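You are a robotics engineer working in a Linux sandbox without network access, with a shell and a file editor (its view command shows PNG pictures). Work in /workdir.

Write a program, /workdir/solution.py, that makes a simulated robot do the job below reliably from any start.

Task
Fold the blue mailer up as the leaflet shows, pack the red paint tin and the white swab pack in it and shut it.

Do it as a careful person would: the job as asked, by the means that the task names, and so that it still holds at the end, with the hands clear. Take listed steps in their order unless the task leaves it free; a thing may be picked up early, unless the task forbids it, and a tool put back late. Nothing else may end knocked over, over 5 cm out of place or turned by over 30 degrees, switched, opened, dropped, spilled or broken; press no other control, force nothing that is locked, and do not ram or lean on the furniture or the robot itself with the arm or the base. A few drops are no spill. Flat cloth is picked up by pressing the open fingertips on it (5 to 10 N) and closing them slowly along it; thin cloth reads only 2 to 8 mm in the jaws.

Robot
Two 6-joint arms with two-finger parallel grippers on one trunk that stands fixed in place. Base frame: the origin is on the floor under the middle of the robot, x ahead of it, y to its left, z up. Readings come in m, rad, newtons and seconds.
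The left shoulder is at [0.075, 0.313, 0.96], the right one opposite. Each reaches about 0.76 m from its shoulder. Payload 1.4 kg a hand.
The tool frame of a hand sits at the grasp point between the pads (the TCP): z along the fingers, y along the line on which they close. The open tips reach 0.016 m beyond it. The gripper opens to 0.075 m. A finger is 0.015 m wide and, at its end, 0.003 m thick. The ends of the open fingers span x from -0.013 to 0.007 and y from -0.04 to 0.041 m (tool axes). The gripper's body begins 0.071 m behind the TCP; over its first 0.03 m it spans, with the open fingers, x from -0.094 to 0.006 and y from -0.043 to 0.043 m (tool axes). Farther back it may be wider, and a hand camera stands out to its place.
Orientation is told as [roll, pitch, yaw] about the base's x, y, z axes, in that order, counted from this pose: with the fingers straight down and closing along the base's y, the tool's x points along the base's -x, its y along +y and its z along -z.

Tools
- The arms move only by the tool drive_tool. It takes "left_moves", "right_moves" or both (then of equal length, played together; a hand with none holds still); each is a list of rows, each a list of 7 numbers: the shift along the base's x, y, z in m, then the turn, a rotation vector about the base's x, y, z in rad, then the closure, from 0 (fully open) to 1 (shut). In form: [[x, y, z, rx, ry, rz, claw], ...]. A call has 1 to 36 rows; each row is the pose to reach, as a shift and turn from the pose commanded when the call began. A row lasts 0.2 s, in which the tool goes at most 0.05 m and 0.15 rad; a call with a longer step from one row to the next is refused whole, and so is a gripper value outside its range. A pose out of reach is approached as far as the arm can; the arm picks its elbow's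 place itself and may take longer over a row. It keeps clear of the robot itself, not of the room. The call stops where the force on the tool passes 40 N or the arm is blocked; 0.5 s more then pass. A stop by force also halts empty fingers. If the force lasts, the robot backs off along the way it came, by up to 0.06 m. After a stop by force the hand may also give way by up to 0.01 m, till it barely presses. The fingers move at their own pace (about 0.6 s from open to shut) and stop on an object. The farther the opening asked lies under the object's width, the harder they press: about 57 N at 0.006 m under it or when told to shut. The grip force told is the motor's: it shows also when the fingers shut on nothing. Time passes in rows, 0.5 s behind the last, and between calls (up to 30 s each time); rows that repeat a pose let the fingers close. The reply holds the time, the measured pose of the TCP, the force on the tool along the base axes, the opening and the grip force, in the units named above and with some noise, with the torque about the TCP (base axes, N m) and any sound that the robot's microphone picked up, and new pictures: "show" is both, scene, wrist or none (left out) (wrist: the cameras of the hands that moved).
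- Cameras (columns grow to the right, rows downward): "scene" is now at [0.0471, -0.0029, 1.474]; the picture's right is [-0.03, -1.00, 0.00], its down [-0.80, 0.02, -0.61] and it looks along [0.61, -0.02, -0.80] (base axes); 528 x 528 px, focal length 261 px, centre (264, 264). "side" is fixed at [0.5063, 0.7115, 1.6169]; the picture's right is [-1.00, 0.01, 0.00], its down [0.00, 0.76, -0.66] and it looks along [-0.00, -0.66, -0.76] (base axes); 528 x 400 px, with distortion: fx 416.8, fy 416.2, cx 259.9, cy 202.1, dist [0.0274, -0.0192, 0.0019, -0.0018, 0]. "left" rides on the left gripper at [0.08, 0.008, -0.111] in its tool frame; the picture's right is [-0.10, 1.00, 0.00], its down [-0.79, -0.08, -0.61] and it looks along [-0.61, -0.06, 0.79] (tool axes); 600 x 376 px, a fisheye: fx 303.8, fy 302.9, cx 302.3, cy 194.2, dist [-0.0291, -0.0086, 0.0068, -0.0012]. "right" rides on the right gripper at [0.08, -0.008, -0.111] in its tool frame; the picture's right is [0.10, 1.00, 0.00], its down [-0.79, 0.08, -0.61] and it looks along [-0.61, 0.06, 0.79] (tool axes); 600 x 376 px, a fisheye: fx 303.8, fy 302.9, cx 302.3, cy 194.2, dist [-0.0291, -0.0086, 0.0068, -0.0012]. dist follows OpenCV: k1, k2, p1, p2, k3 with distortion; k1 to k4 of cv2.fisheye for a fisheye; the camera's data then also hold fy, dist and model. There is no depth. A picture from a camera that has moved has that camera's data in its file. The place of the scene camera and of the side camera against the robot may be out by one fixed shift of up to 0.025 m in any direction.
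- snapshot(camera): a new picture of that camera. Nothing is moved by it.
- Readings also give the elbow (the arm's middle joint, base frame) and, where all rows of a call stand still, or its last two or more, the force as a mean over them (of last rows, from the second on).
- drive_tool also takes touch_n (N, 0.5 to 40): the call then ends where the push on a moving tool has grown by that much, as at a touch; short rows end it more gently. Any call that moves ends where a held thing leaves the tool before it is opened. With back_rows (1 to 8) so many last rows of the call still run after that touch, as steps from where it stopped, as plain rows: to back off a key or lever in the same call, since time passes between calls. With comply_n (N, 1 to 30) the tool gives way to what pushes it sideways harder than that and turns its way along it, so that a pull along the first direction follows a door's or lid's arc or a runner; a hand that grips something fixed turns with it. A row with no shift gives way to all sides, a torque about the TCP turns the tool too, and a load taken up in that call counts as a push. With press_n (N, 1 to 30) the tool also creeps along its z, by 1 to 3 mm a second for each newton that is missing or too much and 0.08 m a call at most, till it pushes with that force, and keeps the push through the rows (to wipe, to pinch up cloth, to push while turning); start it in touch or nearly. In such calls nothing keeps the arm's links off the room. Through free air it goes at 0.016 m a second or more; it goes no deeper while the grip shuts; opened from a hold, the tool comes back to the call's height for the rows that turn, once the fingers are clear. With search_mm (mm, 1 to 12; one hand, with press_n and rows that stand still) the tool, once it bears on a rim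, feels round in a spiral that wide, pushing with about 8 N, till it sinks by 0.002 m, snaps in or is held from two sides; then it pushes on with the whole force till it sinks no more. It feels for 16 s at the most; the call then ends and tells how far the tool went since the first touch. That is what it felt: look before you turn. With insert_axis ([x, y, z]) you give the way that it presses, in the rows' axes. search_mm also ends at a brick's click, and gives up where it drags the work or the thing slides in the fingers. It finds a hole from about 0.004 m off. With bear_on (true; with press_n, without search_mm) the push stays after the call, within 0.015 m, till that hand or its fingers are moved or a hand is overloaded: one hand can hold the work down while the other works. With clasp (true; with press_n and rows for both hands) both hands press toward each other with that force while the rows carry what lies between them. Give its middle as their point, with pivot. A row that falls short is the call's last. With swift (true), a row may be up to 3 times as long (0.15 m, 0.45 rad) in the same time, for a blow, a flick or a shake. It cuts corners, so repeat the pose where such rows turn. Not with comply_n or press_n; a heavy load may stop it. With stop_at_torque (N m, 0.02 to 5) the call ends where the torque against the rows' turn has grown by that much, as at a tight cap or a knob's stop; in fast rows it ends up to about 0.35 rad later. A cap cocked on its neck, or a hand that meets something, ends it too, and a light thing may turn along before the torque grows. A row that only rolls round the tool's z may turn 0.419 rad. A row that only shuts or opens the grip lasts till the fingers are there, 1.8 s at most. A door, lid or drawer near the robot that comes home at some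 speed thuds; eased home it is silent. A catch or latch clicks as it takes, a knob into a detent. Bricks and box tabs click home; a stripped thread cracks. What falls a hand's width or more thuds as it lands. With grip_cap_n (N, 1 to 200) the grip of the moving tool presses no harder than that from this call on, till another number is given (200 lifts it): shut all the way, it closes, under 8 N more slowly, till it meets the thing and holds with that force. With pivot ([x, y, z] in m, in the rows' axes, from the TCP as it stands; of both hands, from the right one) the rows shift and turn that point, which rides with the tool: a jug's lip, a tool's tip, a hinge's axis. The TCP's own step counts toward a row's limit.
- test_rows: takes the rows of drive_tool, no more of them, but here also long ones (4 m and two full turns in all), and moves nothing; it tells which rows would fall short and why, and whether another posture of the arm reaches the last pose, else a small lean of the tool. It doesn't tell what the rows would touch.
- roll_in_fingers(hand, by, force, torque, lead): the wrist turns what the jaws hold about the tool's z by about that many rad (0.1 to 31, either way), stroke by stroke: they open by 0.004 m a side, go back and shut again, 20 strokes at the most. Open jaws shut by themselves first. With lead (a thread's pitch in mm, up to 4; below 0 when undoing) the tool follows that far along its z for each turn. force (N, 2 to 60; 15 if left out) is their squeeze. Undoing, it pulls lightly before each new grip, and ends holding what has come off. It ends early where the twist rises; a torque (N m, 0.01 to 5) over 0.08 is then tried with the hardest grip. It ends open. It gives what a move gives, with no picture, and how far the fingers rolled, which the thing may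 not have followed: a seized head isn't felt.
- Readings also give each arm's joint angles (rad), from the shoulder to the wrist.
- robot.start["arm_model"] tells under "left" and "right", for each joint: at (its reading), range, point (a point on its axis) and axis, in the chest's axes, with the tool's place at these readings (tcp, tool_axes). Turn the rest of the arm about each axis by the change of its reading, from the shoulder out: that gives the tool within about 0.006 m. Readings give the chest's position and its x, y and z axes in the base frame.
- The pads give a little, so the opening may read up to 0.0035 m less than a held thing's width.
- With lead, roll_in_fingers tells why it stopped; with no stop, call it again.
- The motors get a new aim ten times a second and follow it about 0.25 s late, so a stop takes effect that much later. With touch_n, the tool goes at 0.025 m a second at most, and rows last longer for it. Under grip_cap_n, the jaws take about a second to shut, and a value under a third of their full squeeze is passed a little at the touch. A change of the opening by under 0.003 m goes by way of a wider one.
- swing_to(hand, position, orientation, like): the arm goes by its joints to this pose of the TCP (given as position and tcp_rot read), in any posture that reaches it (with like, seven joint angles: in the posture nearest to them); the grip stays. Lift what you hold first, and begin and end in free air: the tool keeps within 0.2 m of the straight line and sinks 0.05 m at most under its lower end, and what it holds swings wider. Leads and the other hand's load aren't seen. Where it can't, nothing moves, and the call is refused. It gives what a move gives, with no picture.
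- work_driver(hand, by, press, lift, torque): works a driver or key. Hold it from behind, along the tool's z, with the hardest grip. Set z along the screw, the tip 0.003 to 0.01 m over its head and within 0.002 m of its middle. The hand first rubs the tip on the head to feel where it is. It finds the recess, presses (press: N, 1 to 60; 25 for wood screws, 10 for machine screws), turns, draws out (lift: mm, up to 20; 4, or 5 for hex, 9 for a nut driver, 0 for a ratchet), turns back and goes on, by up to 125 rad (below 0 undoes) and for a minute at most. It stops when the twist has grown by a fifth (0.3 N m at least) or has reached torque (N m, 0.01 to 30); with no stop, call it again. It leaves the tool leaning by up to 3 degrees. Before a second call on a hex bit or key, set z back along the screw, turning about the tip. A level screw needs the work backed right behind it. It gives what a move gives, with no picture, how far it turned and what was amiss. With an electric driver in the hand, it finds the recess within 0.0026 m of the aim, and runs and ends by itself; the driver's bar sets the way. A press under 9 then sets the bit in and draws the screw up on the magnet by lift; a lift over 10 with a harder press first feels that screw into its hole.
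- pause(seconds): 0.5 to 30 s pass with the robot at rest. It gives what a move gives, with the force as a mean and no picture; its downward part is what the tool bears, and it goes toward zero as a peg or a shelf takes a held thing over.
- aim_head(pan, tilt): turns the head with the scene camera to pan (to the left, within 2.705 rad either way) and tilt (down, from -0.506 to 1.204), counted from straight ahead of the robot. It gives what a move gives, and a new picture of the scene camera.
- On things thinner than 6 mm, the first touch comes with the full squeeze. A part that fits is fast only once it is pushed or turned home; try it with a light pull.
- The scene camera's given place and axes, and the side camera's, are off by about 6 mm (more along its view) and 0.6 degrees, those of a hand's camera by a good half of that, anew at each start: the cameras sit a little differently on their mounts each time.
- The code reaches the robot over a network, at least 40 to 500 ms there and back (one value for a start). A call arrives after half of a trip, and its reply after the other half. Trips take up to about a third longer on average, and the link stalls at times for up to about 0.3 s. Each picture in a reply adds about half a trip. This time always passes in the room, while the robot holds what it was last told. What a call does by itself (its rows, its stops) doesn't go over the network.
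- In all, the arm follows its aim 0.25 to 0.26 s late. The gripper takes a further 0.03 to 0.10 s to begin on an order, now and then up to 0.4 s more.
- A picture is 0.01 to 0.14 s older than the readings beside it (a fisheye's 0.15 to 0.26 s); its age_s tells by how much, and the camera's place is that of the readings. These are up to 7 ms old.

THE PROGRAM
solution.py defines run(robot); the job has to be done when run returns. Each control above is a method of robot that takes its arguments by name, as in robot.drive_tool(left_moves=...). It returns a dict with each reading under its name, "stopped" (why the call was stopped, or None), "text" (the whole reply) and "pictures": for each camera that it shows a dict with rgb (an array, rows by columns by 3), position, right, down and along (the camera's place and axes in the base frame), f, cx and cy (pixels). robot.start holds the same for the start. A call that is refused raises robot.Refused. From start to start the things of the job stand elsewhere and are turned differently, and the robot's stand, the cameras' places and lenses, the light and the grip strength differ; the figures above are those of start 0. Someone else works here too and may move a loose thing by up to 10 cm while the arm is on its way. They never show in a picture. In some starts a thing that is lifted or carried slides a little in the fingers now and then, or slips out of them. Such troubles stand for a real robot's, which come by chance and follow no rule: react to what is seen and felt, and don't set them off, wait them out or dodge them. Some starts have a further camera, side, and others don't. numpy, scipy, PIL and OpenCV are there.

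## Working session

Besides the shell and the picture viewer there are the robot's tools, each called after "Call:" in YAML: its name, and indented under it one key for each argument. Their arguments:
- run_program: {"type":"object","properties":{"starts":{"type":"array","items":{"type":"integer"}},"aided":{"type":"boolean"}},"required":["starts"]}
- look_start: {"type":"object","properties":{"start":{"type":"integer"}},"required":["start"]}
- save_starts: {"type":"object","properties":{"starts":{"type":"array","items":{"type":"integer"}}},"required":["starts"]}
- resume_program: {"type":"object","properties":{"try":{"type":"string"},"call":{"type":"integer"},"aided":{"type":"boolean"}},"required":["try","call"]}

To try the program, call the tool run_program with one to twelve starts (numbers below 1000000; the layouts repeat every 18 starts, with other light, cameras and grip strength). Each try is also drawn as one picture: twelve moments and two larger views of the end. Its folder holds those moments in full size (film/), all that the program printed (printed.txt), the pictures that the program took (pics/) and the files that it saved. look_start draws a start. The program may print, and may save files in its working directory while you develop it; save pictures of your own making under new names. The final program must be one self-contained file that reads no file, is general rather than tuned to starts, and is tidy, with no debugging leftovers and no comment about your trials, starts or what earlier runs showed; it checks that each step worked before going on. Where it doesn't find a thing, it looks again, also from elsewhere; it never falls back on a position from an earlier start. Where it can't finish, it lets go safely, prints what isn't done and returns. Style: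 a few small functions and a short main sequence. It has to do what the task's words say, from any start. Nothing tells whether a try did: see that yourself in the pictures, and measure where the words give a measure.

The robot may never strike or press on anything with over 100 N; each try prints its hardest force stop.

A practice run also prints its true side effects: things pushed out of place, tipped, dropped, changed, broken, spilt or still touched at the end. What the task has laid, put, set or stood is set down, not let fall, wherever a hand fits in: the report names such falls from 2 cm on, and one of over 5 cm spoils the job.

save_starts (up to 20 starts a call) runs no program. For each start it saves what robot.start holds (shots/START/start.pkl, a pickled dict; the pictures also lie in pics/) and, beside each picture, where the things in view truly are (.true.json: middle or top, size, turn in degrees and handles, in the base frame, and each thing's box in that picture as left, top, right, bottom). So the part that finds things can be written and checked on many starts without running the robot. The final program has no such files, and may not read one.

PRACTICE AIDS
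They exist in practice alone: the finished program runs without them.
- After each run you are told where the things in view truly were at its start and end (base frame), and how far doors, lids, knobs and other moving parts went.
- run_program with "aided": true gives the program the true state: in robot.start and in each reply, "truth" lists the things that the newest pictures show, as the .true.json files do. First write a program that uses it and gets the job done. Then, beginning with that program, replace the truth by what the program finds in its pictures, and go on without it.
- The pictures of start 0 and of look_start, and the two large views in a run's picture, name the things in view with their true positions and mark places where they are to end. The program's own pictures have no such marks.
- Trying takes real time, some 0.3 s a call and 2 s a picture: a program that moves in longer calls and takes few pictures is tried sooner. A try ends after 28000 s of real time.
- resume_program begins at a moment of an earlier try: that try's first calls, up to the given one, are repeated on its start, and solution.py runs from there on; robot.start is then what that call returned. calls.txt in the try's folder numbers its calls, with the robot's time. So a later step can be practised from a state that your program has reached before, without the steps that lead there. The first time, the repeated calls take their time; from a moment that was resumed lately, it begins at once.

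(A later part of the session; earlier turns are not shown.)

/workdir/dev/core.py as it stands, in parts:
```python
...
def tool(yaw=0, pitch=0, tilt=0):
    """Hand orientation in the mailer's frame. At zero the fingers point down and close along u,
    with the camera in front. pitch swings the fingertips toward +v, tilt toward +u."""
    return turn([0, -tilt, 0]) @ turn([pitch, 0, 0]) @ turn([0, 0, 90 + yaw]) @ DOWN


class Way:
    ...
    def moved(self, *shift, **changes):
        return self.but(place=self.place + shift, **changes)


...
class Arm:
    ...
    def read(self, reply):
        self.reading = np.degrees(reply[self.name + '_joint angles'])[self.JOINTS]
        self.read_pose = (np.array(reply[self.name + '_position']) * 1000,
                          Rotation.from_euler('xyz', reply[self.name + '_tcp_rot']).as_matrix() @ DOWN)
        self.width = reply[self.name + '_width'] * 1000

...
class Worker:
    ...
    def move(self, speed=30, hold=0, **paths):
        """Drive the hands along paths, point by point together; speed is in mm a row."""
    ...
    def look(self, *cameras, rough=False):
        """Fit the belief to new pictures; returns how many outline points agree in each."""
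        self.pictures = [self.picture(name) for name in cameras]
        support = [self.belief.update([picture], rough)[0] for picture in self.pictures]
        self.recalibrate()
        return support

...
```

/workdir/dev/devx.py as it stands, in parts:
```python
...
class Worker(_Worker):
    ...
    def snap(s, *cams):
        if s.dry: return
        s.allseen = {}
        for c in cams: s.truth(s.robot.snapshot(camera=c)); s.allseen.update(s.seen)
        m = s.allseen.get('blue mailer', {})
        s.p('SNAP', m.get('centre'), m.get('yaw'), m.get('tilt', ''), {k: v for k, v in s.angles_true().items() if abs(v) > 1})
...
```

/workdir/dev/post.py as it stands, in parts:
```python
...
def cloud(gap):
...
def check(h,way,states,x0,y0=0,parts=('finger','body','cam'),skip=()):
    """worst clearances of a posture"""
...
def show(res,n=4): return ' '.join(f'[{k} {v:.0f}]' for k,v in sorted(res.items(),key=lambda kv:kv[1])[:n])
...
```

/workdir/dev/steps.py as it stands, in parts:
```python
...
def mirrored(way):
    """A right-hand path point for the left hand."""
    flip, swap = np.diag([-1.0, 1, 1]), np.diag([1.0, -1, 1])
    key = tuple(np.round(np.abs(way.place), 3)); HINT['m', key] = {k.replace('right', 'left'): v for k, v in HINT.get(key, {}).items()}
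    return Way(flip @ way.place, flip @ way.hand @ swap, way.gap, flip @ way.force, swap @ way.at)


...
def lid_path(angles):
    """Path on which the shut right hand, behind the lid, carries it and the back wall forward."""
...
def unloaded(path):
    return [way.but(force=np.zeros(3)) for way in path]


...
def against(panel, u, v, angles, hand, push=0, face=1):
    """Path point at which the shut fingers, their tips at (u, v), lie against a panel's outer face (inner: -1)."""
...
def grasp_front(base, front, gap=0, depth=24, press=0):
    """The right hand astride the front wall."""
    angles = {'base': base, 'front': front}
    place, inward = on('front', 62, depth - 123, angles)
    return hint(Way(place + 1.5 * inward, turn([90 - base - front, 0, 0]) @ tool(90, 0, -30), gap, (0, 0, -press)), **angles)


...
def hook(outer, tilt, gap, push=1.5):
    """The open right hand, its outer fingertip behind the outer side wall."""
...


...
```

```bash
cd /workdir; cat dev/steps.py; cat dev/devx.py; cat dev/build.py; cat dev/e12.py
```

```text
# ---------------------------------------------------------------- the job

def mirrored(way):
    """A right-hand path point for the left hand."""
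    flip, swap = np.diag([-1.0, 1, 1]), np.diag([1.0, -1, 1])
    key = tuple(np.round(np.abs(way.place), 3)); HINT['m', key] = {k.replace('right', 'left'): v for k, v in HINT.get(key, {}).items()}
    return Way(flip @ way.place, flip @ way.hand @ swap, way.gap, flip @ way.force, swap @ way.at)


def sided(name, path):
    return path if name == 'right' else [mirrored(way) for way in path]


def both(path):
    return {name: sided(name, path) for name in HANDS}


def outer_tip(gap):
    """Inner front corner of the right hand's right fingertip."""
    return 5, -gap / 2, 16


def calibrate(worker):
    """Look at the flat blank with both hand cameras from several postures."""
    views = {name: [] for name in HANDS}
    for i, (place, hand) in enumerate((((130, 60, 150), tool(40, 20, -10)), ((120, 40, 90), tool(70, 0, -45)),
                                       ((150, 130, 70), tool(30, 45, 0)), ((130, 90, 70), tool(0, 15, 0)))):
        worker.move(**both([Way(place, hand, OPEN)]), hold=1)
        worker.look(*HANDS, rough=i < 2)
        for picture in worker.pictures:
            views[picture.name].append(picture)
    for pictures in views.values():
        worker.belief.fit_mount(pictures)
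    worker.recalibrate()


def arc(crease, radius, angle):
    """Point at this distance from an upward-folding crease at u = crease, and the way out along the panel."""
    out = np.array([np.cos(np.radians(angle)), 0, np.sin(np.radians(angle))])
    return np.array([crease, 0, 1.5]) + radius * out, out


def sweep(crease, length, v, first, last, hand, depth=12, push=3):
    """Path on which closed fingertips, set under a raised flap, carry it round its crease."""
    path, flush = [], 100 - np.degrees(np.arcsin(-hand[0, 2]))
    for angle in np.linspace(first, last, 2 + int(abs(last - first) / 10)):
        edge, out = arc(crease, length, angle)
        inward = np.array([-out[2], 0, out[0]])
        along = arc(0, 0, max(angle, flush))[1]
        path.append(Way(edge - 1.5 * inward - depth * along + [0, v, 0], hand, 0, push * inward, (5, 3, 16)))
    return path


def on(panel, u, v, angles):
    """Where a point on the outer face of the blank lies with the creases at these angles, and the way inward."""
    rot, shift = panel_frames(angles)[panel]
    return rot @ [u, v, -1.5] + shift, rot[:, 2]


def sprung(peak):
    """Angle to which a crease springs back."""
    return 0.585 * (peak - 10)


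def rest_height(hand, gap=0):
    """Height of the middle of the fingertips when their lowest corner is at zero."""
    return -min(hand[2] @ [x, y * (gap / 2 + 3), 0] for x in (-9, 6) for y in (-1, 1))


def reach(worker, name, u, v):
    """Level distance of a point of the mailer's frame from the foot of an arm."""
    origin, frame = worker.belief.frame()
    return np.linalg.norm((origin + frame @ [u, v, 0] - worker.arms[name].points[0])[:2])


def clamp(worker, u, v, force):
    """Set one finger of each open hand on the table beside two opposite edges and clamp the blank between them."""
    land, press = {}, {}
    for name, s in SIDE.items():
        pitch = np.clip((reach(worker, name, s * (u - 37), v) - 400) / 4, -12, 36)
        way = Way((u + 8, v, 0), tool(0, pitch, -7), 46, at=(5 if pitch > 0 else -8, -23, 16))
        land[name] = sided(name, [way.moved(0, 0, 35), way.moved(0, 0, 5), way.moved(0, 0, -2), way.but(force=(0, 0, -3))])
        press[name] = sided(name, [way.moved(-6, 0, 0, force=(-force, 0, -3))])
    worker.move(speed=(30, 15, 4), **land)
    worker.move(speed=3, hold=1, **press)
    span = worker.tip('right', press['right'][0].at)[0] - worker.tip('left', press['left'][0].at)[0]
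    worker.p('SPAN', span - 2 * u)
    return {name: path[0] for name, path in press.items()} if span > 2 * u - 16 else None


def let_go(worker, out=15, up=110):
    paths = {}
    for name, s in SIDE.items():
        way = worker.here(name)
        way = way.but(place=worker.tip(name, way.at), force=np.zeros(3))
        paths[name] = [way.moved(s * out, 0, w) for w in (3, up)]
    worker.move(speed=(10, 30), **paths)


def slide(worker, goal):
    """Clamp the flat blank by a pair of ears and slide it to (x, y), square to the robot."""
    belief, index = worker.belief, Belief.POSE[[0, 1, 3]]
    for _ in range(4):
        *now, yaw = belief.mean[index]
        shift = turn(-yaw * UP) @ [*np.subtract(goal, now), 0]
        if np.linalg.norm(shift) < 15 and abs(yaw + 90) < 4:
            return
        far = max(reach(worker, name, s * 111, 80) for name, s in SIDE.items()) > 550
        held = clamp(worker, 148, -75 if far else 80, 7)
        if held:
            paths = {name: [] for name in HANDS}
            for share in np.linspace(0, 1, 6):
                part = turn(share * (-90 - yaw) * UP)
                for name, way in held.items():
                    paths[name].append(way.but(place=part @ way.place + share * shift, hand=part @ way.hand,
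                                               force=part @ (way.force * [1, 1, 0.4])))
            worker.move(speed=10, hold=1, **paths)
            worker.snap('left', 'right')
            belief.mean[index] = *goal, -90
        let_go(worker)
        belief.loosen(8 + 0.1 * np.linalg.norm(shift), 3 + 0.1 * abs(yaw + 90))
        worker.look(*HANDS, 'scene', rough=True)
    raise Trouble('the mailer does not slide into place')


def squeeze_wing(worker, enough=29):
    held = clamp(worker, 142, 197, 11)
    way = held['right']
    floor, angle = worker.tip('right', way.at)[2], 0
    for drive in np.arange(2.5, 5.1, 0.25):
        edge, out = arc(87, 55, angle + 12)[0], arc(87, 55, angle + 6)[1]
        force = -(11 if angle < 20 else 9.5) * out + drive * np.array([-out[2], 0, out[0]])
        worker.move(speed=4, right=[way.but(place=edge + [2, 197, floor - 1.5], force=force)], left=[held['left'].but(force=(-force[0], 0, -3))])
        angle = np.degrees(np.arcsin(np.clip((worker.tip('right', way.at)[2] - floor) / 55, 0, 1)))
        worker.p('NOW', angle); worker.snap('scene')
        if angle > enough:
            break
    let_go(worker, 30, 60)
    worker.belief.expect('right wing', sprung(angle), 8)


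def lid_path(angles):
    """Path on which the shut right hand, behind the lid, carries it and the back wall forward."""
    path = []
    for angle in angles:
        u, along, off, yaw, pitch, tilt = (np.interp(angle, (0, 20, 50, 80, 100, 115, 130, 160), row) for row in (
            (64, 64, 64, 62, 58, 40, 20, 10), (190, 188, 178, 170, 165, 150, 140, 135), (17, 16, 13, 9, 7, 6, 5, 4),
            (0, 0, 0, 0, 5, 20, 40, 50), (20, 14, 10, 2, -10, -12, -12, -10), (-55, -66, -66, -58, -44, -38, -28, -25)))
        place, inward = on('lid', u, along, {'back': angle})
        path.append(hint(Way(place - off * inward, tool(yaw, pitch, tilt), 0, 2.0 * inward + [-1, 0, 0]), back=angle))
    return path


def press(place, hand, force, gap=0):
    """Path that sets the fingertips on the card at (u, v) and bears down."""
    way = Way((*place, 3 + rest_height(hand, gap)), hand, gap)
    return [way.moved(0, 0, 50), way.moved(0, 0, 5), way.moved(0, 0, -1), way.but(force=(0, 0, -force))]


def unpress(worker, name, up=50):
    way = worker.here(name).but(force=np.zeros(3))
    return [way, way.moved(0, 0, up)]


def unloaded(path):
    return [way.but(force=np.zeros(3)) for way in path]


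def finger_points(gap):
    """Points on the two fingers, in the tool's frame."""
    depths = [-55, -37, -12, 16]
    return np.array([(x, s * (gap / 2 + y), z) for z in range(16, -55, -2) for s in (-1, 1)
                     for x in np.linspace(np.interp(z, depths, [-94, -55, -30, -9]), 6, 7)
                     for y in (0, np.interp(z, depths, [27, 17, 8, 3]))])


def against(panel, u, v, angles, hand, push=0, face=1):
    """Path point at which the shut fingers, their tips at (u, v), lie against a panel's outer face (inner: -1)."""
    rot = panel_frames(angles)[panel][0]
    place, inward = on(panel, u, v, angles)
    points = (finger_points(0) - TIP) @ hand.T @ rot + [u, v, 0]
    outline = np.array(PANELS[panel][3], np.float32)
    depth = max(face * w for a, b, w in points if cv2.pointPolygonTest(outline, (a, b), False) >= 0)
    return hint(Way(place + (1.5 - face * (1.5 + depth)) * inward, hand, 0, face * push * inward), **angles)


def blend(angle, knots, *rows):
    return [np.interp(angle, knots, row) for row in rows]


ASIDE = Way((205, 0, 110), tool(75, 20, -15))


def topple_path():
    """Path on which the shut left hand lays the upright lid back on the table, so that the base rears up."""
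    path = []
    for slope in (86, 70, 55, 40, 25, 10, 0):
        pitch, tilt = blend(slope, (0, 86), (25, 45), (25, 45))
        back = max(65, slope)
        path.append(against('lid', -45, 228, {'back': back, 'base': back - slope}, tool(-90, pitch, tilt), face=-1))
    return [path[0].moved(-40, -40, 0)] + path + [path[-1].but(force=(0, 0, -4))]


def grasp_front(base, front, gap=0, depth=24, press=0):
    """The right hand astride the front wall."""
    angles = {'base': base, 'front': front}
    place, inward = on('front', 62, depth - 123, angles)
    return hint(Way(place + 1.5 * inward, turn([90 - base - front, 0, 0]) @ tool(90, 0, -30), gap, (0, 0, -press)), **angles)


def carry(worker, name, x, y):
    """Slide the mailer, which this hand holds, to (x, y), square to the robot."""
    belief, index = worker.belief, Belief.POSE[[0, 1, 3]]
    *now, yaw = belief.mean[index]
    way, swing = worker.here(name), turn((-90 - yaw) * UP)
    shift = turn(-yaw * UP) @ [x - now[0], y - now[1], 0]
    worker.move(speed=15, **{name: [way.but(place=swing @ way.place + shift, hand=swing @ way.hand)]})
    belief.mean[index] = x, y, -90
    belief.loosen(3, 2)


def ear_path(wall, slope, angles):
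    """Path on which the shut right hand swings an ear in; the wall stands at this slope."""
    path, sign = [], 1 if wall == 'back' else -1
    for angle in angles:
        if wall == 'front':
            yaw, pitch, tilt = blend(angle, (0, 90, 150), (90, 80, 80), (12, 8, -5), (-38, -43, -43))
        else:
            yaw, pitch, tilt = blend(angle, (0, 60, 90, 135), (10, 0, 0, 0), (-12, 5, 18, 32), (-52, -57, -58, -58))
        path.append(against(f'right {wall} ear', 131, sign * 80, {wall: slope, f'right {wall} ear': angle}, tool(yaw, pitch, tilt), 2))
    return path


def side_way(outer, top, tilt, push, v=-20, gap=0):
    way = against('right inner', 212, v, {'right outer': outer, 'right top': top}, tool(0, 0, tilt), push)
    return way.but(gap=gap, at=(0, gap / 2, 16))


def track(worker, name, way):
    """The mailer has gone along with the hand that holds it at this path point."""
    belief, (place, hand) = worker.belief, worker.arms[name].pose()
    belief.mean[Belief.POSE[3]] += turn_of(hand @ (belief.frame()[1] @ way.hand).T)[2]
    origin, frame = belief.frame()
    belief.mean[Belief.POSE[:2]] += (place + hand @ way.at - origin - frame @ way.place)[:2]
    worker.p('TRACK', belief.mean[Belief.POSE])


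def die(u, w, gap, tilt, force=(0, 0, 0)):
    """The open right hand over its side wall, the inner fingertip at (u, w)."""
    return Way((u, -5, w), tool(0, 22, tilt), gap, force, (0, gap / 2, 16))


def hook(outer, tilt, gap, push=1.5):
    """The open right hand, its outer fingertip behind the outer side wall."""
    place, inward = on('right outer', 150, -5, {'right outer': outer})
    return hint(Way(place, tool(0, 18, tilt), gap, push * inward, (0, -gap / 2, 16)), right_outer=outer)


def nudge(slope, wing=0):
    return against('back', 80, 108, {'back': slope}, tool(0, 85 - slope * 0.85, -58) if 0 else tool(0, 0, -58), 1)




# ---------------------------------------------------------------- dev hooks
import pickle
np.set_printoptions(precision=1, suppress=True, linewidth=200)
_Worker = Worker
class Worker(_Worker):
    def __init__(s, robot):
        s.out = open('out.txt', 'w'); s.states = {}; s.pics = []; s.t = robot.start['time']; s.dry = 'DRY' in globals(); s.tr = {}; s.misses = {}
        if 'STATE' in globals():
            s.robot = robot; d = pickle.loads(STATE); s.arms = {}; s.belief = Belief(); n = len(d['B'][0]); s.belief.mean[:n], s.belief.cov[:n, :n] = d['B']
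            for h in HANDS: s.arms[h] = Arm.__new__(Arm); s.arms[h].__dict__.update(d[h])
            s.__dict__.update(d.get('extra', {}))
        else: _Worker.__init__(s, robot)
        s.truth(robot.start)
    def p(s, *a): print(*a, file=s.out, flush=True)
    def truth(s, r):
        t = r.get('truth') or []
        s.seen = {x['name']: x for x in (t['things'] if isinstance(t, dict) else t)}; s.tr.update(s.seen)
    def save(s):
        if s.dry: return
        ex = {k: v for k, v in s.__dict__.items() if k in ('memo',)}
        s.states[round(s.t, 1)] = pickle.dumps(dict(B=(s.belief.mean, s.belief.cov), extra=ex, **{h: s.arms[h].__dict__ for h in HANDS}))
        pickle.dump(s.states, open('states.pkl', 'wb'))
    def note_miss(s, name, miss):
        if miss > 1: s.misses[name] = max(s.misses.get(name, 0), miss)
    def send(s, rows, options):
        try: _Worker.send(s, rows, options); err = None
        except Trouble as e: err = e
        r = s.reply; s.t = r['time']; fr = s.belief.frame()[1]
        for h in rows[0]:
            w = s.here(h); a = s.arms[h]
            s.p(f"t={s.t:.1f}", h[0], 'at', s.tip(h, w.at), 'err', s.tip(h, w.at) - w.place, 'F', -np.array(r[h + '_contact_force']) @ fr, 'w%.1f' % a.width, 'MISS %.0f' % s.misses.pop(h) if h in s.misses else '')
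        extra = [l[:230] for l in r['text'].split('\n') if l and not l.startswith(('left_', 'right_', 'time', 'chest', 'head', 'stops so far', 'left joints', 'right joints', 'stopped in'))]
        if extra or r['stopped']: s.p('   >>', (r['stopped'] or '')[:200], extra)
        s.save()
        if err: raise err
    def picture(s, name):
        r = s.robot.snapshot(camera=name); s.truth(r); s.last_pic = p = Picture(name, r['pictures'][name], s.arms.get(name))
        s.pics.append(p); s.allseen.update(s.seen); return p
    allseen = {}
    def angles_true(s):
        d = {n[12:].replace(' wall', '').replace(' lid wing', ' wing').replace(' flap', ''): t['now'] for n, t in s.allseen.items() if 'now' in t}
        if 'blue mailer' in s.allseen: d['base'] = s.allseen['blue mailer'].get('tilt', 0)
        return d
    def look(s, *cams, **kw):
        if s.dry: s.pictures = []; return [200] * len(cams)
        s.allseen = {}; s.pics = []; before = (s.belief.mean.copy(), s.belief.cov.copy())
        sup = _Worker.look(s, *cams, **kw); m = s.allseen.get('blue mailer', {}); T = s.angles_true(); A = s.belief.angles()
        s.p('LOOK', cams, sup, s.belief.mean[Belief.POSE], 'true', m.get('centre'), m.get('yaw'), ' '.join(f"{''.join(x[0] for x in k.split()) if ' ' in k else k}={A[k]:.0f}/{T.get(k, '?')}" for k in CREASES if abs(A[k]) > 2 or abs(T.get(k, 0)) > 2))
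        s.n = getattr(s, 'n', 0) + 1
        pickle.dump(dict(before=before, after=s.belief.mean, T=T, m=m, kw=kw, pics=[(p.name, p.data, dict(p.arm.__dict__) if p.arm else None) for p in s.pics]), open(f'look{s.t:06.1f}_{s.n}.pkl', 'wb'))
        s.save(); return sup
    def snap(s, *cams):
        if s.dry: return
        s.allseen = {}
        for c in cams: s.truth(s.robot.snapshot(camera=c)); s.allseen.update(s.seen)
        m = s.allseen.get('blue mailer', {})
        s.p('SNAP', m.get('centre'), m.get('yaw'), m.get('tilt', ''), {k: v for k, v in s.angles_true().items() if abs(v) > 1})
_find_blank = find_blank
def find_blank(w):
    if w.dry:
        m = w.tr['blue mailer']; w.belief.mean[Belief.POSE] = m['centre'][0] * 1000, m['centre'][1] * 1000, 740, m['yaw']; return True
    ok = _find_blank(w); m = w.tr.get('blue mailer', {}); w.p('FIND', ok, w.belief.mean[Belief.POSE], m.get('centre'), m.get('yaw')); return ok

if 'DRY' in globals(): Belief.fit_mount = lambda *a: None
HINT = {}
def hint(way, **angles):
    HINT[tuple(np.round(np.abs(way.place), 3))] = {k.replace('_', ' '): v for k, v in angles.items()}; return way
# python3 dev/build.py EXP [RUN TIME]  -> solution.py = core + devx + steps + EXP
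import sys,pickle,glob,os
rd=lambda n: open(f'/workdir/dev/{n}.py').read()
src=rd('core')+rd('devx')
if len(sys.argv)>2:
    d=sorted(glob.glob(f'/workdir/runs/{sys.argv[2]}*'))[0]; st=pickle.load(open(d+'/states.pkl','rb')); t=float(sys.argv[3]); k=min(st,key=lambda x:abs(x-t))
    src+=f'\nSTATE={st[k]!r}\n'
    print(os.path.basename(d),k,[l.strip() for l in open(d+'/calls.txt') if abs(float(l.split()[1])-k)<0.11])
open('/workdir/solution.py','w').write(src+(rd('steps') if os.path.exists('/workdir/dev/steps.py') else '')+'\n'+rd(sys.argv[1]))
def run(robot):
    w=Worker(robot); B=w.belief; L=lambda p: sided('left',p)
    B.expect('back',75,3); B.expect('front',84,3); B.expect('left front ear',90,1); B.expect('left back ear',72,1); B.expect('left outer',48,5); B.expect('left top',29,5); B.expect('left inner',68,5)
    if w.dry:
        w.move(left=L([ASIDE]), right=[grasp_front(0,84)])
    w.move(speed=6, right=[grasp_front(0,92,press=3)])
    track(w,'right',grasp_front(0,92))
    w.move(speed=(30,20,20,8), left=L([nudge(62).moved(110,0,50), nudge(62).moved(50,10,15), nudge(62), nudge(75), nudge(94)]))
    w.snap('left','scene')
    w.move(speed=(8,20,30), left=L([nudge(65), nudge(65).moved(110,5,40), hook(40,-60,62,0).moved(50,0,30)]), hold=1)
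    w.look('left','scene')
    w.move(speed=(15,6), left=L([hook(40,-60,62,0),hook(55,-55,62),hook(72,-42,62),hook(90,-27,62)]))
    w.snap('left','scene')
    for part in ([die(50,62,54,-10,(0,0,-2)),die(58,45,46,-3,(1,0,-2.5))], [die(66,30,36,0,(1,0,-2))], [die(76,24,26,0)], [die(83,22,18,0)], [die(87,22,13,0)], [die(90,22,8,0)]):
        w.move(speed=6, left=L(part), hold=1)
        w.snap('left','scene')
    w.move(speed=(6,15), left=L([die(75,22,40,0), die(75,90,40,0), ASIDE]))
    w.snap('left','scene')
```

```bash
cd /workdir; cat dev/e9.py; cat dev/e10.py; cat dev/e11.py; cat dev/dry.py; cat dev/mon.py; cat dev/post.py; cat /tmp/q.py
```

```text
def run(robot):
    w=Worker(robot); B=w.belief
    first = Way((150, 190, 3), tool(0, 20, -55), at=(6,-3,16))
    w.move(speed=(30, 10, 4), left=press((-25,-10), tool(-90,10,5), 20), right=[first.moved(6,0,40), first.moved(2,0,7), first])
    w.move(speed=6, right=[first.moved(-40,0,0), first.moved(-78,0,1,force=(-2,0,1))])
    w.snap('scene')
    path = lid_path(range(20, 101, 10))
    for part in (path[:1], path[1:3], path[3:5], path[5:7], path[7:]):
        w.move(speed=12, right=part); w.snap('right', 'scene')
    w.move(speed=15, right=unloaded(lid_path(range(90, 30, -10)))); w.snap('scene')
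    B.expect('back',52,10)
    w.move(speed=(30,30,30,10,4), left=unpress(w,'left')+press((-152,20), tool(0,0,38), 22))
    path = lid_path(range(50, 161, 10))
    for part in (path[:6], path[6:8], path[8:10], path[10:]):
        w.move(speed=12, right=part); w.snap('right', 'scene')
    w.move(speed=15, right=unloaded(lid_path(range(150, 60, -10)))); w.snap('right','scene')
def run(robot):
    w=Worker(robot); B=w.belief; L=lambda p: sided('left',p)
    if w.dry:
        B.expect('right wing',27,5); B.expect('back',69,1); B.expect('base',69,1)
        w.move(left=topple_path()[-1:], right=[Way((215,-40,190), tool(70,20,-25), OPEN)])
    base=B.angles()['base']
    w.move(speed=30, left=unpress(w,'left')+[mirrored(Way((220,110,150), tool(60,20,-20)))])
    w.move(speed=(30,15), right=[grasp_front(base,0,OPEN,depth=-30), grasp_front(base,0,OPEN)])
    w.move(right=[grasp_front(base,0)], hold=2)
    w.move(speed=12, right=[grasp_front(a,f,press=2) for a,f in [(base-10,15),(base-20,35),(base-30,52),(20,75),(10,90),(0,105),(0,88)]])
    B.expect('base',0,0.1); B.expect('front',88,3); B.expect('back',68,5)
    carry(w,'right',350,0)
    w.move(left=L([ASIDE]),hold=1); w.look('left','scene',rough=True)
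    path=ear_path('back',80,range(0,136,15))
    w.move(speed=(30,15,15,10), left=L(unloaded([path[0].moved(70,10,50),path[0].moved(40,22,5),path[0].moved(0,22,0)])+path[:4])); w.snap('left','scene')
    w.move(speed=10, left=L(path[4:7])); w.snap('left','scene')
    w.move(speed=10, left=L(path[7:])); w.snap('left','scene')
    w.move(speed=15, left=L(unloaded(path[-2:5:-1]+[path[6].moved(70,-10,30)]))); w.snap('left','scene')
    B.expect('left back ear',75,10)
    path=ear_path('front',88,range(0,151,15))
    w.move(speed=(30,30,15,10), left=L(unloaded([ASIDE.moved(-20,-30,0),path[0].moved(20,-15,60),path[0].moved(0,-10,0)])+path[:5])); w.snap('left','scene')
    w.move(speed=10, left=L(path[5:])); w.snap('left','scene')
    w.move(speed=15, left=L(unloaded(path[-2:5:-1]+[ASIDE])),hold=1)
    B.expect('left front ear',80,10); B.expect('back',70,10); B.loosen(2,2); w.look('left','scene',rough=True)
def run(robot):
    w=Worker(robot); B=w.belief; L=lambda p: sided('left',p)
    if w.dry:
        B.expect('right wing',27,5); B.expect('back',72,1); B.expect('front',88,1); B.expect('left front ear',90,1); B.expect('left back ear',70,1)
        w.move(left=L([ASIDE]), right=[grasp_front(0,88)])
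    first=Way((212,-42,8),tool(0,10,-55))
    w.move(speed=(20,12), right=[grasp_front(22,66)], left=L([first.moved(45,-10,30),first.moved(35,-5,0),first]))
    w.snap('left','scene')
    w.move(speed=8, right=[grasp_front(0,84,press=3)], left=L([side_way(20,0,-55,2,v=-30)]))
    w.snap('left','scene')
    w.move(speed=12, left=L([side_way(a,0,t,1.5) for a,t in ((30,-55),(45,-50),(60,-45),(75,-38),(90,-30))]))
    w.snap('left','scene')
    for part in (((15,-28),(30,-25)),((45,-22),(60,-20)),((75,-18),(90,-15))):
        w.move(speed=8, left=L([side_way(92,a,t,2.5,v=-10) for a,t in part]))
        w.snap('left','scene')
# kinematic dry run: python3 dev/dry.py START [x=350] [v] [c]   (x= forces canonical pose; c = clearances)
import sys,pickle,json,os,re,numpy as np,cv2
os.makedirs('/tmp/dry',exist_ok=True); os.chdir('/tmp/dry')
src=re.sub(r'\nSTATE=.*\n','\n',open('/workdir/solution.py').read())
G={'DRY':True}; G.update({a.split('=')[0]:float(a.split('=')[1]) for a in sys.argv[2:] if a[0].isupper()}); exec(src,G)
Rot,turn,DOWN=G['Rotation'],G['turn'],G['DOWN']
opt=dict((a.split('=')+[1])[:2] for a in sys.argv[2:])
def cloud(gap):
    Z=np.arange(16,-72,-4.); zs=[-80,-55,-37,-12,16]; P={}
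    pts=[(x,s*(gap/2+y),z) for z in Z for x in np.linspace(6,np.interp(z,zs,[-94,-94,-55,-30,-9]),3+int((16-z)/6)) for y in (0,np.interp(z,zs,[27,27,17,8,3])) for s in (-1,1)]
    pts=np.array(pts); P['tip']=pts[pts[:,2]>-5]; P['finger']=pts[pts[:,2]<=-5]
    box=lambda x,y,z,d=8: np.array([(a,b,c) for a in np.linspace(*x,2+int((x[1]-x[0])/d)) for b in np.linspace(*y,2+int((y[1]-y[0])/d)) for c in np.linspace(*z,2+int((z[1]-z[0])/d)) if a in x or b in y or c in z])
    P['body']=np.r_[box((-94,6),(-50,50),(-101,-71)),box((-80,-8),(-36,36),(-230,-101),12)]
    P['cam']=np.r_[box((62,100),(-26,26),(-140,-102)),box((-8,62),(-15,15),(-128,-108))]
    return P
def panel_dist(pts,angles):
    out={'table':pts[:,2].min()}
    for name,(rot,shift) in G['panel_frames'](angles).items():
        q=(pts-shift)@rot; poly=np.array(G['PANELS'][name][3],np.float32); near=q[np.abs(q[:,2])<12]
        near=near[((near[:,:2]>poly.min(0)-12)&(near[:,:2]<poly.max(0)+12)).all(1)]
        if len(near):
            d=np.array([-cv2.pointPolygonTest(poly,(float(a),float(b)),True) for a,b,_ in near]); v=np.hypot(np.maximum(d,0),near[:,2])-1.5
            ins=near[d<0,2]
            out[name]=-min(ins.max(),-ins.min())-1.5 if len(ins) and ins.max()>0>ins.min() else v.min()
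    return out
class R:
    class Refused(Exception): pass
    def __init__(s,n):
        s.start=pickle.load(open(f'/workdir/shots/{n}/start.pkl','rb'))
        s.T=json.load(open(f'/workdir/shots/{n}/pics/000_scene.true.json')); s.start['truth']=s.T; s.t=0
    def rep(s):
        r=dict(time=s.t,text='',stopped=None,truth=s.T)
        for h,a in s.w.arms.items():
            p,Q=a.forward(a.goal)[:2]
            r.update({h+'_position':p/1000,h+'_tcp_rot':Rot.from_matrix(Q@DOWN).as_euler('xyz'),h+'_width':max(a.gap,3)/1000,h+'_contact_force':[0,0,0],h+'_joint angles':np.radians(np.insert(a.goal,2,0))})
        return r
    def drive_tool(s,**k):
        s.t+=0.2*len(k.get('left_moves',k.get('right_moves')))+0.8
        return s.rep()
    def pause(s,seconds): s.t+=seconds; return s.rep()
W=G['Worker']; init=W.__init__
def i2(s,robot):
    init(s,robot); robot.w=s; m=s.tr['blue mailer']
    s.belief.mean[G['Belief'].POSE]=(float(opt['x']),float(opt.get('y',0)),740,float(opt.get('yaw',-90))) if 'x' in opt else (m['centre'][0]*1000,m['centre'][1]*1000,740,m['yaw'])
W.__init__=i2
leg=W.leg
def leg2(s,ends,speed):
    from scipy.spatial import cKDTree
    a0={**s.belief.angles(),**getattr(s,'held',{})}; a1=s.belief.angles(); s.held={}
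    for h,e in ends.items():
        key=tuple(np.round(np.abs(e.place),3)); s.held.update(G['HINT'].get(('m',key),G['HINT'].get(key,{})) if h=='left' else G['HINT'].get(key,{}))
    a1.update(s.held); st={h:s.here(h,ends[h].at if h in ends else None) for h in G['HANDS']}
    rows=leg(s,ends,speed); s.nleg=getattr(s,'nleg',0)+1; worst={}
    for h in ends:
        a=s.arms[h]; m=np.minimum(a.goal-a.range[:,0],a.range[:,1]-a.goal); m[2]=a.goal[2]-45
        if m.min()<9: worst[h[0]+' joint%d'%m.argmin()]=m.min()
    if 'c' in opt:
        o,fr=s.belief.frame()
        for f in np.linspace(0,1,min(len(rows),6)+1)[1:]:
            ang={k:a0[k]+f*(a1[k]-a0[k]) for k in a0}; allp={}
            for h in G['HANDS']:
                a=st[h]; e=ends.get(h,a); Rm=turn(f*G['turn_of'](e.hand@a.hand.T))@a.hand; p=a.place+f*(e.place-a.place)-Rm@a.at
                g=a.gap if e.gap is None else a.gap+f*(e.gap-a.gap); parts={k:v@Rm.T+p for k,v in cloud(g).items()}; allp[h]=np.concatenate(list(parts.values()))
                for k,v in parts.items():
                    for n,d in panel_dist(v,ang).items():
                        if d<dict(tip=-3,finger=-1.5).get(k,5) and not (g<1 and n=='front' and k in ('tip','finger') and abs(p[1]+59)<45 and abs(Rm[1,1])>0.7 and abs(abs((p+Rm@G['TIP'])[0])-62)<3): key=f'{h[0]} {k}/{n}'; worst[key]=min(worst.get(key,99),d)
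                wp=allp[h]@fr.T+o; pl=wp[wp[:,2]<925]
                if len(pl) and pl[:,0].min()<175: worst[h[0]+' plate']=pl[:,0].min()-160
            d=cKDTree(allp['left']).query(allp['right'])[0].min()
            if d<45: worst['hands']=min(worst.get('hands',99),d)
    if worst: s.p('CLASH leg',s.nleg,{h[0]:np.round(e.place).tolist() for h,e in ends.items()},{k:round(v) for k,v in s.held.items()},' '.join(f'[{k} {v:.0f}]' for k,v in worst.items()))
    return rows
W.leg=leg2
r=R(int(sys.argv[1])); G['run'](r); print('time',round(r.t))
for l in open('out.txt'):
    if 'MISS' in l or 'CLASH' in l or 'v' in opt: print(l.strip().replace('CLASH ','').replace('.0',''))
#!/usr/bin/env python3
# usage: mon.py RUN cols scale names...   (names: prefix of pics, or 'all', or cam name, or a:b index slice with cam)
import sys,glob,os
from PIL import Image, ImageDraw
run=sys.argv[1]
run=sorted(glob.glob('/workdir/runs/*'))[-1] if run=='last' else glob.glob(f'/workdir/runs/{run}*')[0]
cols=int(sys.argv[2]); sc=float(sys.argv[3]); fs=[]
allf=[f for f in sorted(glob.glob(run+'/pics/*.png')) if not os.path.basename(f).startswith('000')]
for a in sys.argv[4:]:
    if a=='list': print(' '.join(os.path.basename(f)[:-4] for f in allf)); sys.exit()
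    if '@' in a:
        cam,sl=a.split('@'); L=[f for f in allf if cam in os.path.basename(f)]; fs+=eval(f'L[{sl}]') if ':' in sl else [L[int(i)] for i in sl.split(',')]
    else: fs+=[f for f in allf if a=='all' or a in os.path.basename(f)]
ims=[]
for f in fs:
    im=Image.open(f).convert('RGB'); n=os.path.basename(f)[:-4]
    if 'left' in n or 'right' in n: im=im.rotate(180).crop((60,0,540,376))
    elif 'scene' in n: im=im.crop((124,130,404,350)).resize((480,376),Image.LANCZOS)
    else: im=im.crop((120,90,440,340)).resize((480,376),Image.LANCZOS)
    im=im.resize((int(480*sc),int(376*sc)),Image.LANCZOS); ImageDraw.Draw(im).text((3,3),n,fill=(255,0,0)); ims.append(im)
w,h=ims[0].size; W=Image.new('RGB',(w*min(cols,len(ims)),h*((len(ims)+cols-1)//cols)))
for i,im in enumerate(ims): W.paste(im,(w*(i%cols),h*(i//cols)))
W.save('/workdir/pics/a.png')
# posture search helper: from post import *
import pickle,numpy as np,cv2,itertools,sys
HINT={}; hint=lambda w,**k: w
exec(open("/workdir/dev/core.py").read()); exec(open('/workdir/dev/steps.py').read())
np.set_printoptions(precision=1,suppress=True,linewidth=200)
START=pickle.load(open('/workdir/shots/10/start.pkl','rb')); ARM={h:Arm(h,START) for h in HANDS}
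_c={}
def cloud(gap):
    if gap in _c: return _c[gap]
    Z=np.arange(16,-72,-4.); zs=[-80,-55,-37,-12,16]; P={}
    pts=np.array([(x,s*(gap/2+y),z) for z in Z for x in np.linspace(6,np.interp(z,zs,[-94,-94,-55,-30,-9]),3+int((16-z)/6)) for y in (0,np.interp(z,zs,[27,27,17,8,3])) for s in (-1,1)])
    P['tip']=pts[pts[:,2]>-5]; P['finger']=pts[pts[:,2]<=-5]
    box=lambda x,y,z,d=8: np.array([(a,b,c) for a in np.linspace(*x,2+int((x[1]-x[0])/d)) for b in np.linspace(*y,2+int((y[1]-y[0])/d)) for c in np.linspace(*z,2+int((z[1]-z[0])/d)) if a in x or b in y or c in z])
    P['body']=np.r_[box((-94,6),(-50,50),(-101,-71)),box((-80,-8),(-36,36),(-230,-101),12)]
    P['cam']=np.r_[box((62,100),(-26,26),(-140,-102)),box((-8,62),(-15,15),(-128,-108))]
    _c[gap]=P; return P
SD={}
for n,p in PANELS.items():
    m=np.zeros((800,800),np.uint8); cv2.fillPoly(m,[np.round(np.array(p[3])+400).astype(np.int32)],1)
    SD[n]=cv2.distanceTransform(1-m,cv2.DIST_L2,5)
def dist(pts,frames,skip=()):
    out={'table':pts[:,2].min()}
    for n,(rot,shift) in frames.items():
        if n in skip: continue
        q=(pts-shift)@rot; ij=np.clip(np.round(q[:,:2]+400).astype(int),0,799); d=SD[n][ij[:,1],ij[:,0]]; ins=q[d==0,2]
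        out[n]=-min(ins.max(),-ins.min())-1.5 if len(ins) and ins.max()>0>ins.min() else np.hypot(d,q[:,2]).min()-1.5
    return out
def check(h,way,states,x0,y0=0,parts=('finger','body','cam'),skip=()):
    """worst clearances of a posture"""
    o=np.array([x0,y0,740.]); fr=turn([0,0,-90]); p=way.place-way.hand@way.at; res={}
    C={k:v@way.hand.T+p for k,v in cloud(way.gap).items()}
    for st in states:
        F=st if 'base' in st else panel_frames(st)
        for k in parts:
            for n,d in dist(C[k],F,skip).items():
                if k=='finger': d=d*2 if d>0 else d
                res[k+'/'+n]=min(res.get(k+'/'+n,99),d)
    wp=np.concatenate(list(C.values()))@fr.T+o; pl=wp[wp[:,2]<925]; res['plate']=pl[:,0].min()-165 if len(pl) else 99
    a=ARM[h]; q,miss=a.inverse(o+fr@p,fr@way.hand,np.array([-15*-SIDE[h],70,90,40,90,0.]) if 0 else a.reading)
    m=np.minimum(q-a.range[:,0],a.range[:,1]-q); m[2]=q[2]-40
    res['joint%d'%m.argmin()]=m.min()*2-miss*5
    _,_,_,ax=a.forward(q); res['sing']=2*(np.degrees(np.arccos(abs(ax[5]@ax[2])))-12)
    return res
def show(res,n=4): return ' '.join(f'[{k} {v:.0f}]' for k,v in sorted(res.items(),key=lambda kv:kv[1])[:n])
def search(h,mk,grid,states,xs,top=6,**kw):
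    states=[panel_frames(s) for s in states]; out=[]
    for g in itertools.product(*grid):
        res={}
        for x0 in xs:
            for k,v in check(h,mk(*g),states if x0==xs[0] else [],x0,**kw).items(): res[k]=min(v,res.get(k,99))
        out.append((min(res.values()),g,res))
    for s,g,res in sorted(out,key=lambda t:-t[0])[:top]: print(round(s),g,show(res))
import sys; sys.path.insert(0,'/workdir/dev')
from post import *
hold=grasp_front(0,88); hold=mirrored(hold)
HC=np.concatenate(list(cloud(0).values()))@hold.hand.T+hold.place-hold.hand@hold.at
from scipy.spatial import cKDTree; T=cKDTree(HC)
for wall,sg,slopes in (('back',1,(66,80,98)),('front',-1,(88,))):
  for ang in (0,30,60,90,120,145):
    out=[]
    for yaw,pitch,tilt in itertools.product((0,30,60,90),(-30,-15,0,15,30),(-60,-45,-30,-15)):
        H=tool(yaw,pitch,tilt); res={}
        for sl in slopes:
            st={wall:sl,f'right {wall} ear':ang}; way=against(f'right {wall} ear',131,sg*80,st,H)
            p,inw=on(f'right {wall} ear',131,sg*80,st); off=(p-way.place)@inw
            st={'back':75,'front':88,'right wing':27,'right front ear':80,**st}
            for k,v in check('right',way,[st],350,skip=(f'right {wall} ear',)).items(): res[k]=min(v,res.get(k,99))
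            res['off']=min(res.get('off',99),(20-off)*2)
            res['hands']=min(res.get('hands',99),T.query(np.concatenate(list(cloud(0).values()))@H.T+way.place-H@way.at)[0].min()-35)
        out.append((min(res.values()),(yaw,pitch,tilt),res))
    print(wall,ang)
    for s,g,res in sorted(out,key=lambda t:-t[0])[:4]: print('  ',round(s),g,show(res,3))
```

View /workdir/start0/pics/000_scene.png

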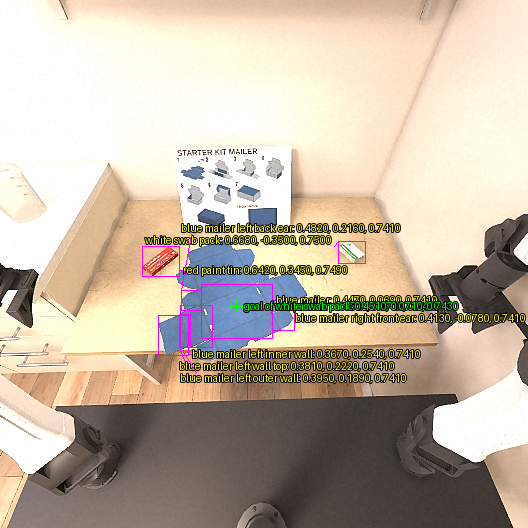

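```bash
cd /workdir; python3 - <<'E'
import re
s=open('dev/steps.py').read()
s=s[:s.index('def nudge')]
open('dev/steps.py','w').write(s)
s=open('dev/e12.py').read()
a=s.index("    w.move(speed=(30,20,20,8), left=L([nudge"); b=s.index("    w.look('left','scene')")
s=s[:a]+"""    path=lid_path((60,75,85,97))
    w.move(speed=(30,20,20,12), left=L(unloaded([path[0].moved(130,0,20), path[0].moved(70,10,10)])+path))
    w.snap('left','scene')
    w.move(speed=(12,20,30), left=L(unloaded([path[1], path[0].moved(130,0,20), hook(40,-60,62,0).moved(50,0,30)])), hold=1)
"""+s[b:]
open('dev/e12.py','w').write(s)
E
python3 dev/build.py e12 042 221.7; python3 dev/dry.py 10 c x=350
```

```text
042_start10 221.7 ['121 221.7 s drive_tool']
time 34
leg 5 {'l': [-63, 129, 96]} {'back': 60} [l finger/left wing -13] [l finger/lid -8] [l body/left wing 1]
leg 6 {'l': [-62, 99, 107]} {'back': 75} [l finger/lid -7] [l finger/left wing -13] [l body/left wing -9]
leg 7 {'l': [-61, 79, 110]} {'back': 85} [l finger/lid -3] [l finger/left wing -8] [l body/left wing -6]
leg 9 {'l': [-62, 99, 107]} {'back': 75} [l body/left wing -6] [l finger/lid -4] [l finger/left wing -13]
leg 10 {'l': [-193, 129, 116]} {} [l finger/left wing -8]
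leg 12 {'l': [-139, -5, 34]} {'left outer': 40} [l tip/left inner -5]
leg 16 {'l': [-50, -5, 62]} {} [l tip/left outer -6] [l tip/left top -3] [l tip/left inner -13] [l finger/left inner -10]
leg 17 {'l': [-58, -5, 45]} {} [l finger/left inner -13]
leg 18 {'l': [-66, -5, 30]} {} [l finger/left inner -13]
leg 19 {'l': [-76, -5, 24]} {} [l finger/left inner -13]
leg 20 {'l': [-83, -5, 22]} {} [l finger/left inner -13]
leg 21 {'l': [-87, -5, 22]} {} [l tip/left front ear -13] [l finger/left front ear -6] [l finger/left inner -13]
leg 22 {'l': [-90, -5, 22]} {} [l tip/left front ear -11] [l finger/left front ear -7] [l finger/left inner -13]
leg 23 {'l': [-75, -5, 22]} {} [l tip/left outer -4] [l finger/left inner -13]
leg 24 {'l': [-75, -5, 90]} {} [l finger/left inner -13] [l tip/left inner -13]
```

```bash
cd /workdir; cat > /tmp/q.py <<'E'
import sys; sys.path.insert(0,'/workdir/dev')
from post import *
hold=mirrored(grasp_front(0,88))
HC=np.concatenate(list(cloud(0).values()))@hold.hand.T+hold.place-hold.hand@hold.at
from scipy.spatial import cKDTree; T=cKDTree(HC)
for panel,u,v in (('back',80,105),('lid',75,150),('right wing',110,170)):
    out=[]
    for yaw,pitch,tilt in itertools.product((0,20,40,60,90),(-24,-16,-8,0,10),(-75,-65,-55,-45,-30)):
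        H=tool(yaw,pitch,tilt); res={}
        for sl in (68,82,97):
            st={'back':sl,'right back ear':75}; way=against(panel,u,v,st,H)
            st={'front':88,'right front ear':88,**st}
            for x0 in (330,360):
              for k,vv in check('right',way,[st] if x0==330 else [],x0,skip=(panel,)).items(): res[k]=min(vv,res.get(k,99))
            res['hands']=min(res.get('hands',99),T.query(np.concatenate(list(cloud(0).values()))@H.T+way.place-H@way.at)[0].min()-35)
        out.append((min(res.values()),(yaw,pitch,tilt),res))
    print(panel)
    for s,g,res in sorted(out,key=lambda t:-t[0])[:4]: print('  ',round(s),g,show(res,4))
E
time python3 /tmp/q.py
```

```text
back
   8 (0, 0, -75) [body/right wing 8] [sing 8] [finger/right back ear 9] [body/table 14]
   6 (0, 10, -75) [body/right wing 6] [finger/right back ear 6] [finger/right wing 13] [body/table 13]
   6 (0, -8, -75) [sing 6] [body/right wing 6] [finger/right back ear 11] [body/table 12]
   5 (20, 10, -75) [body/right wing 5] [cam/right inner 5] [finger/right back ear 7] [cam/table 8]
lid
   -6 (0, -8, -75) [finger/right wing -6] [body/right wing 4] [sing 6] [joint4 26]
   -11 (20, -16, -55) [joint2 -11] [finger/right wing -10] [body/right wing -5] [body/tuck 25]
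   -12 (0, -8, -55) [finger/right wing -12] [body/right wing -10] [cam/right wing 30] [body/tuck 32]
   -12 (0, -8, -65) [body/right wing -12] [finger/right wing -9] [sing 25] [cam/right wing 37]
right wing
   53 (20, 10, -55) [sing 53] [body/lid 64] [body/tuck 65] [joint4 73]
   52 (0, 0, -45) [body/lid 52] [body/tuck 53] [joint2 65] [sing 67]
   52 (0, 10, -55) [sing 52] [body/lid 67] [body/tuck 68] [finger/lid 71]
   51 (0, 10, -45) [body/tuck 51] [body/lid 51] [finger/lid 65] [sing 72]
real	0m26.425s
user	0m26.545s
sys	0m0.060s
```

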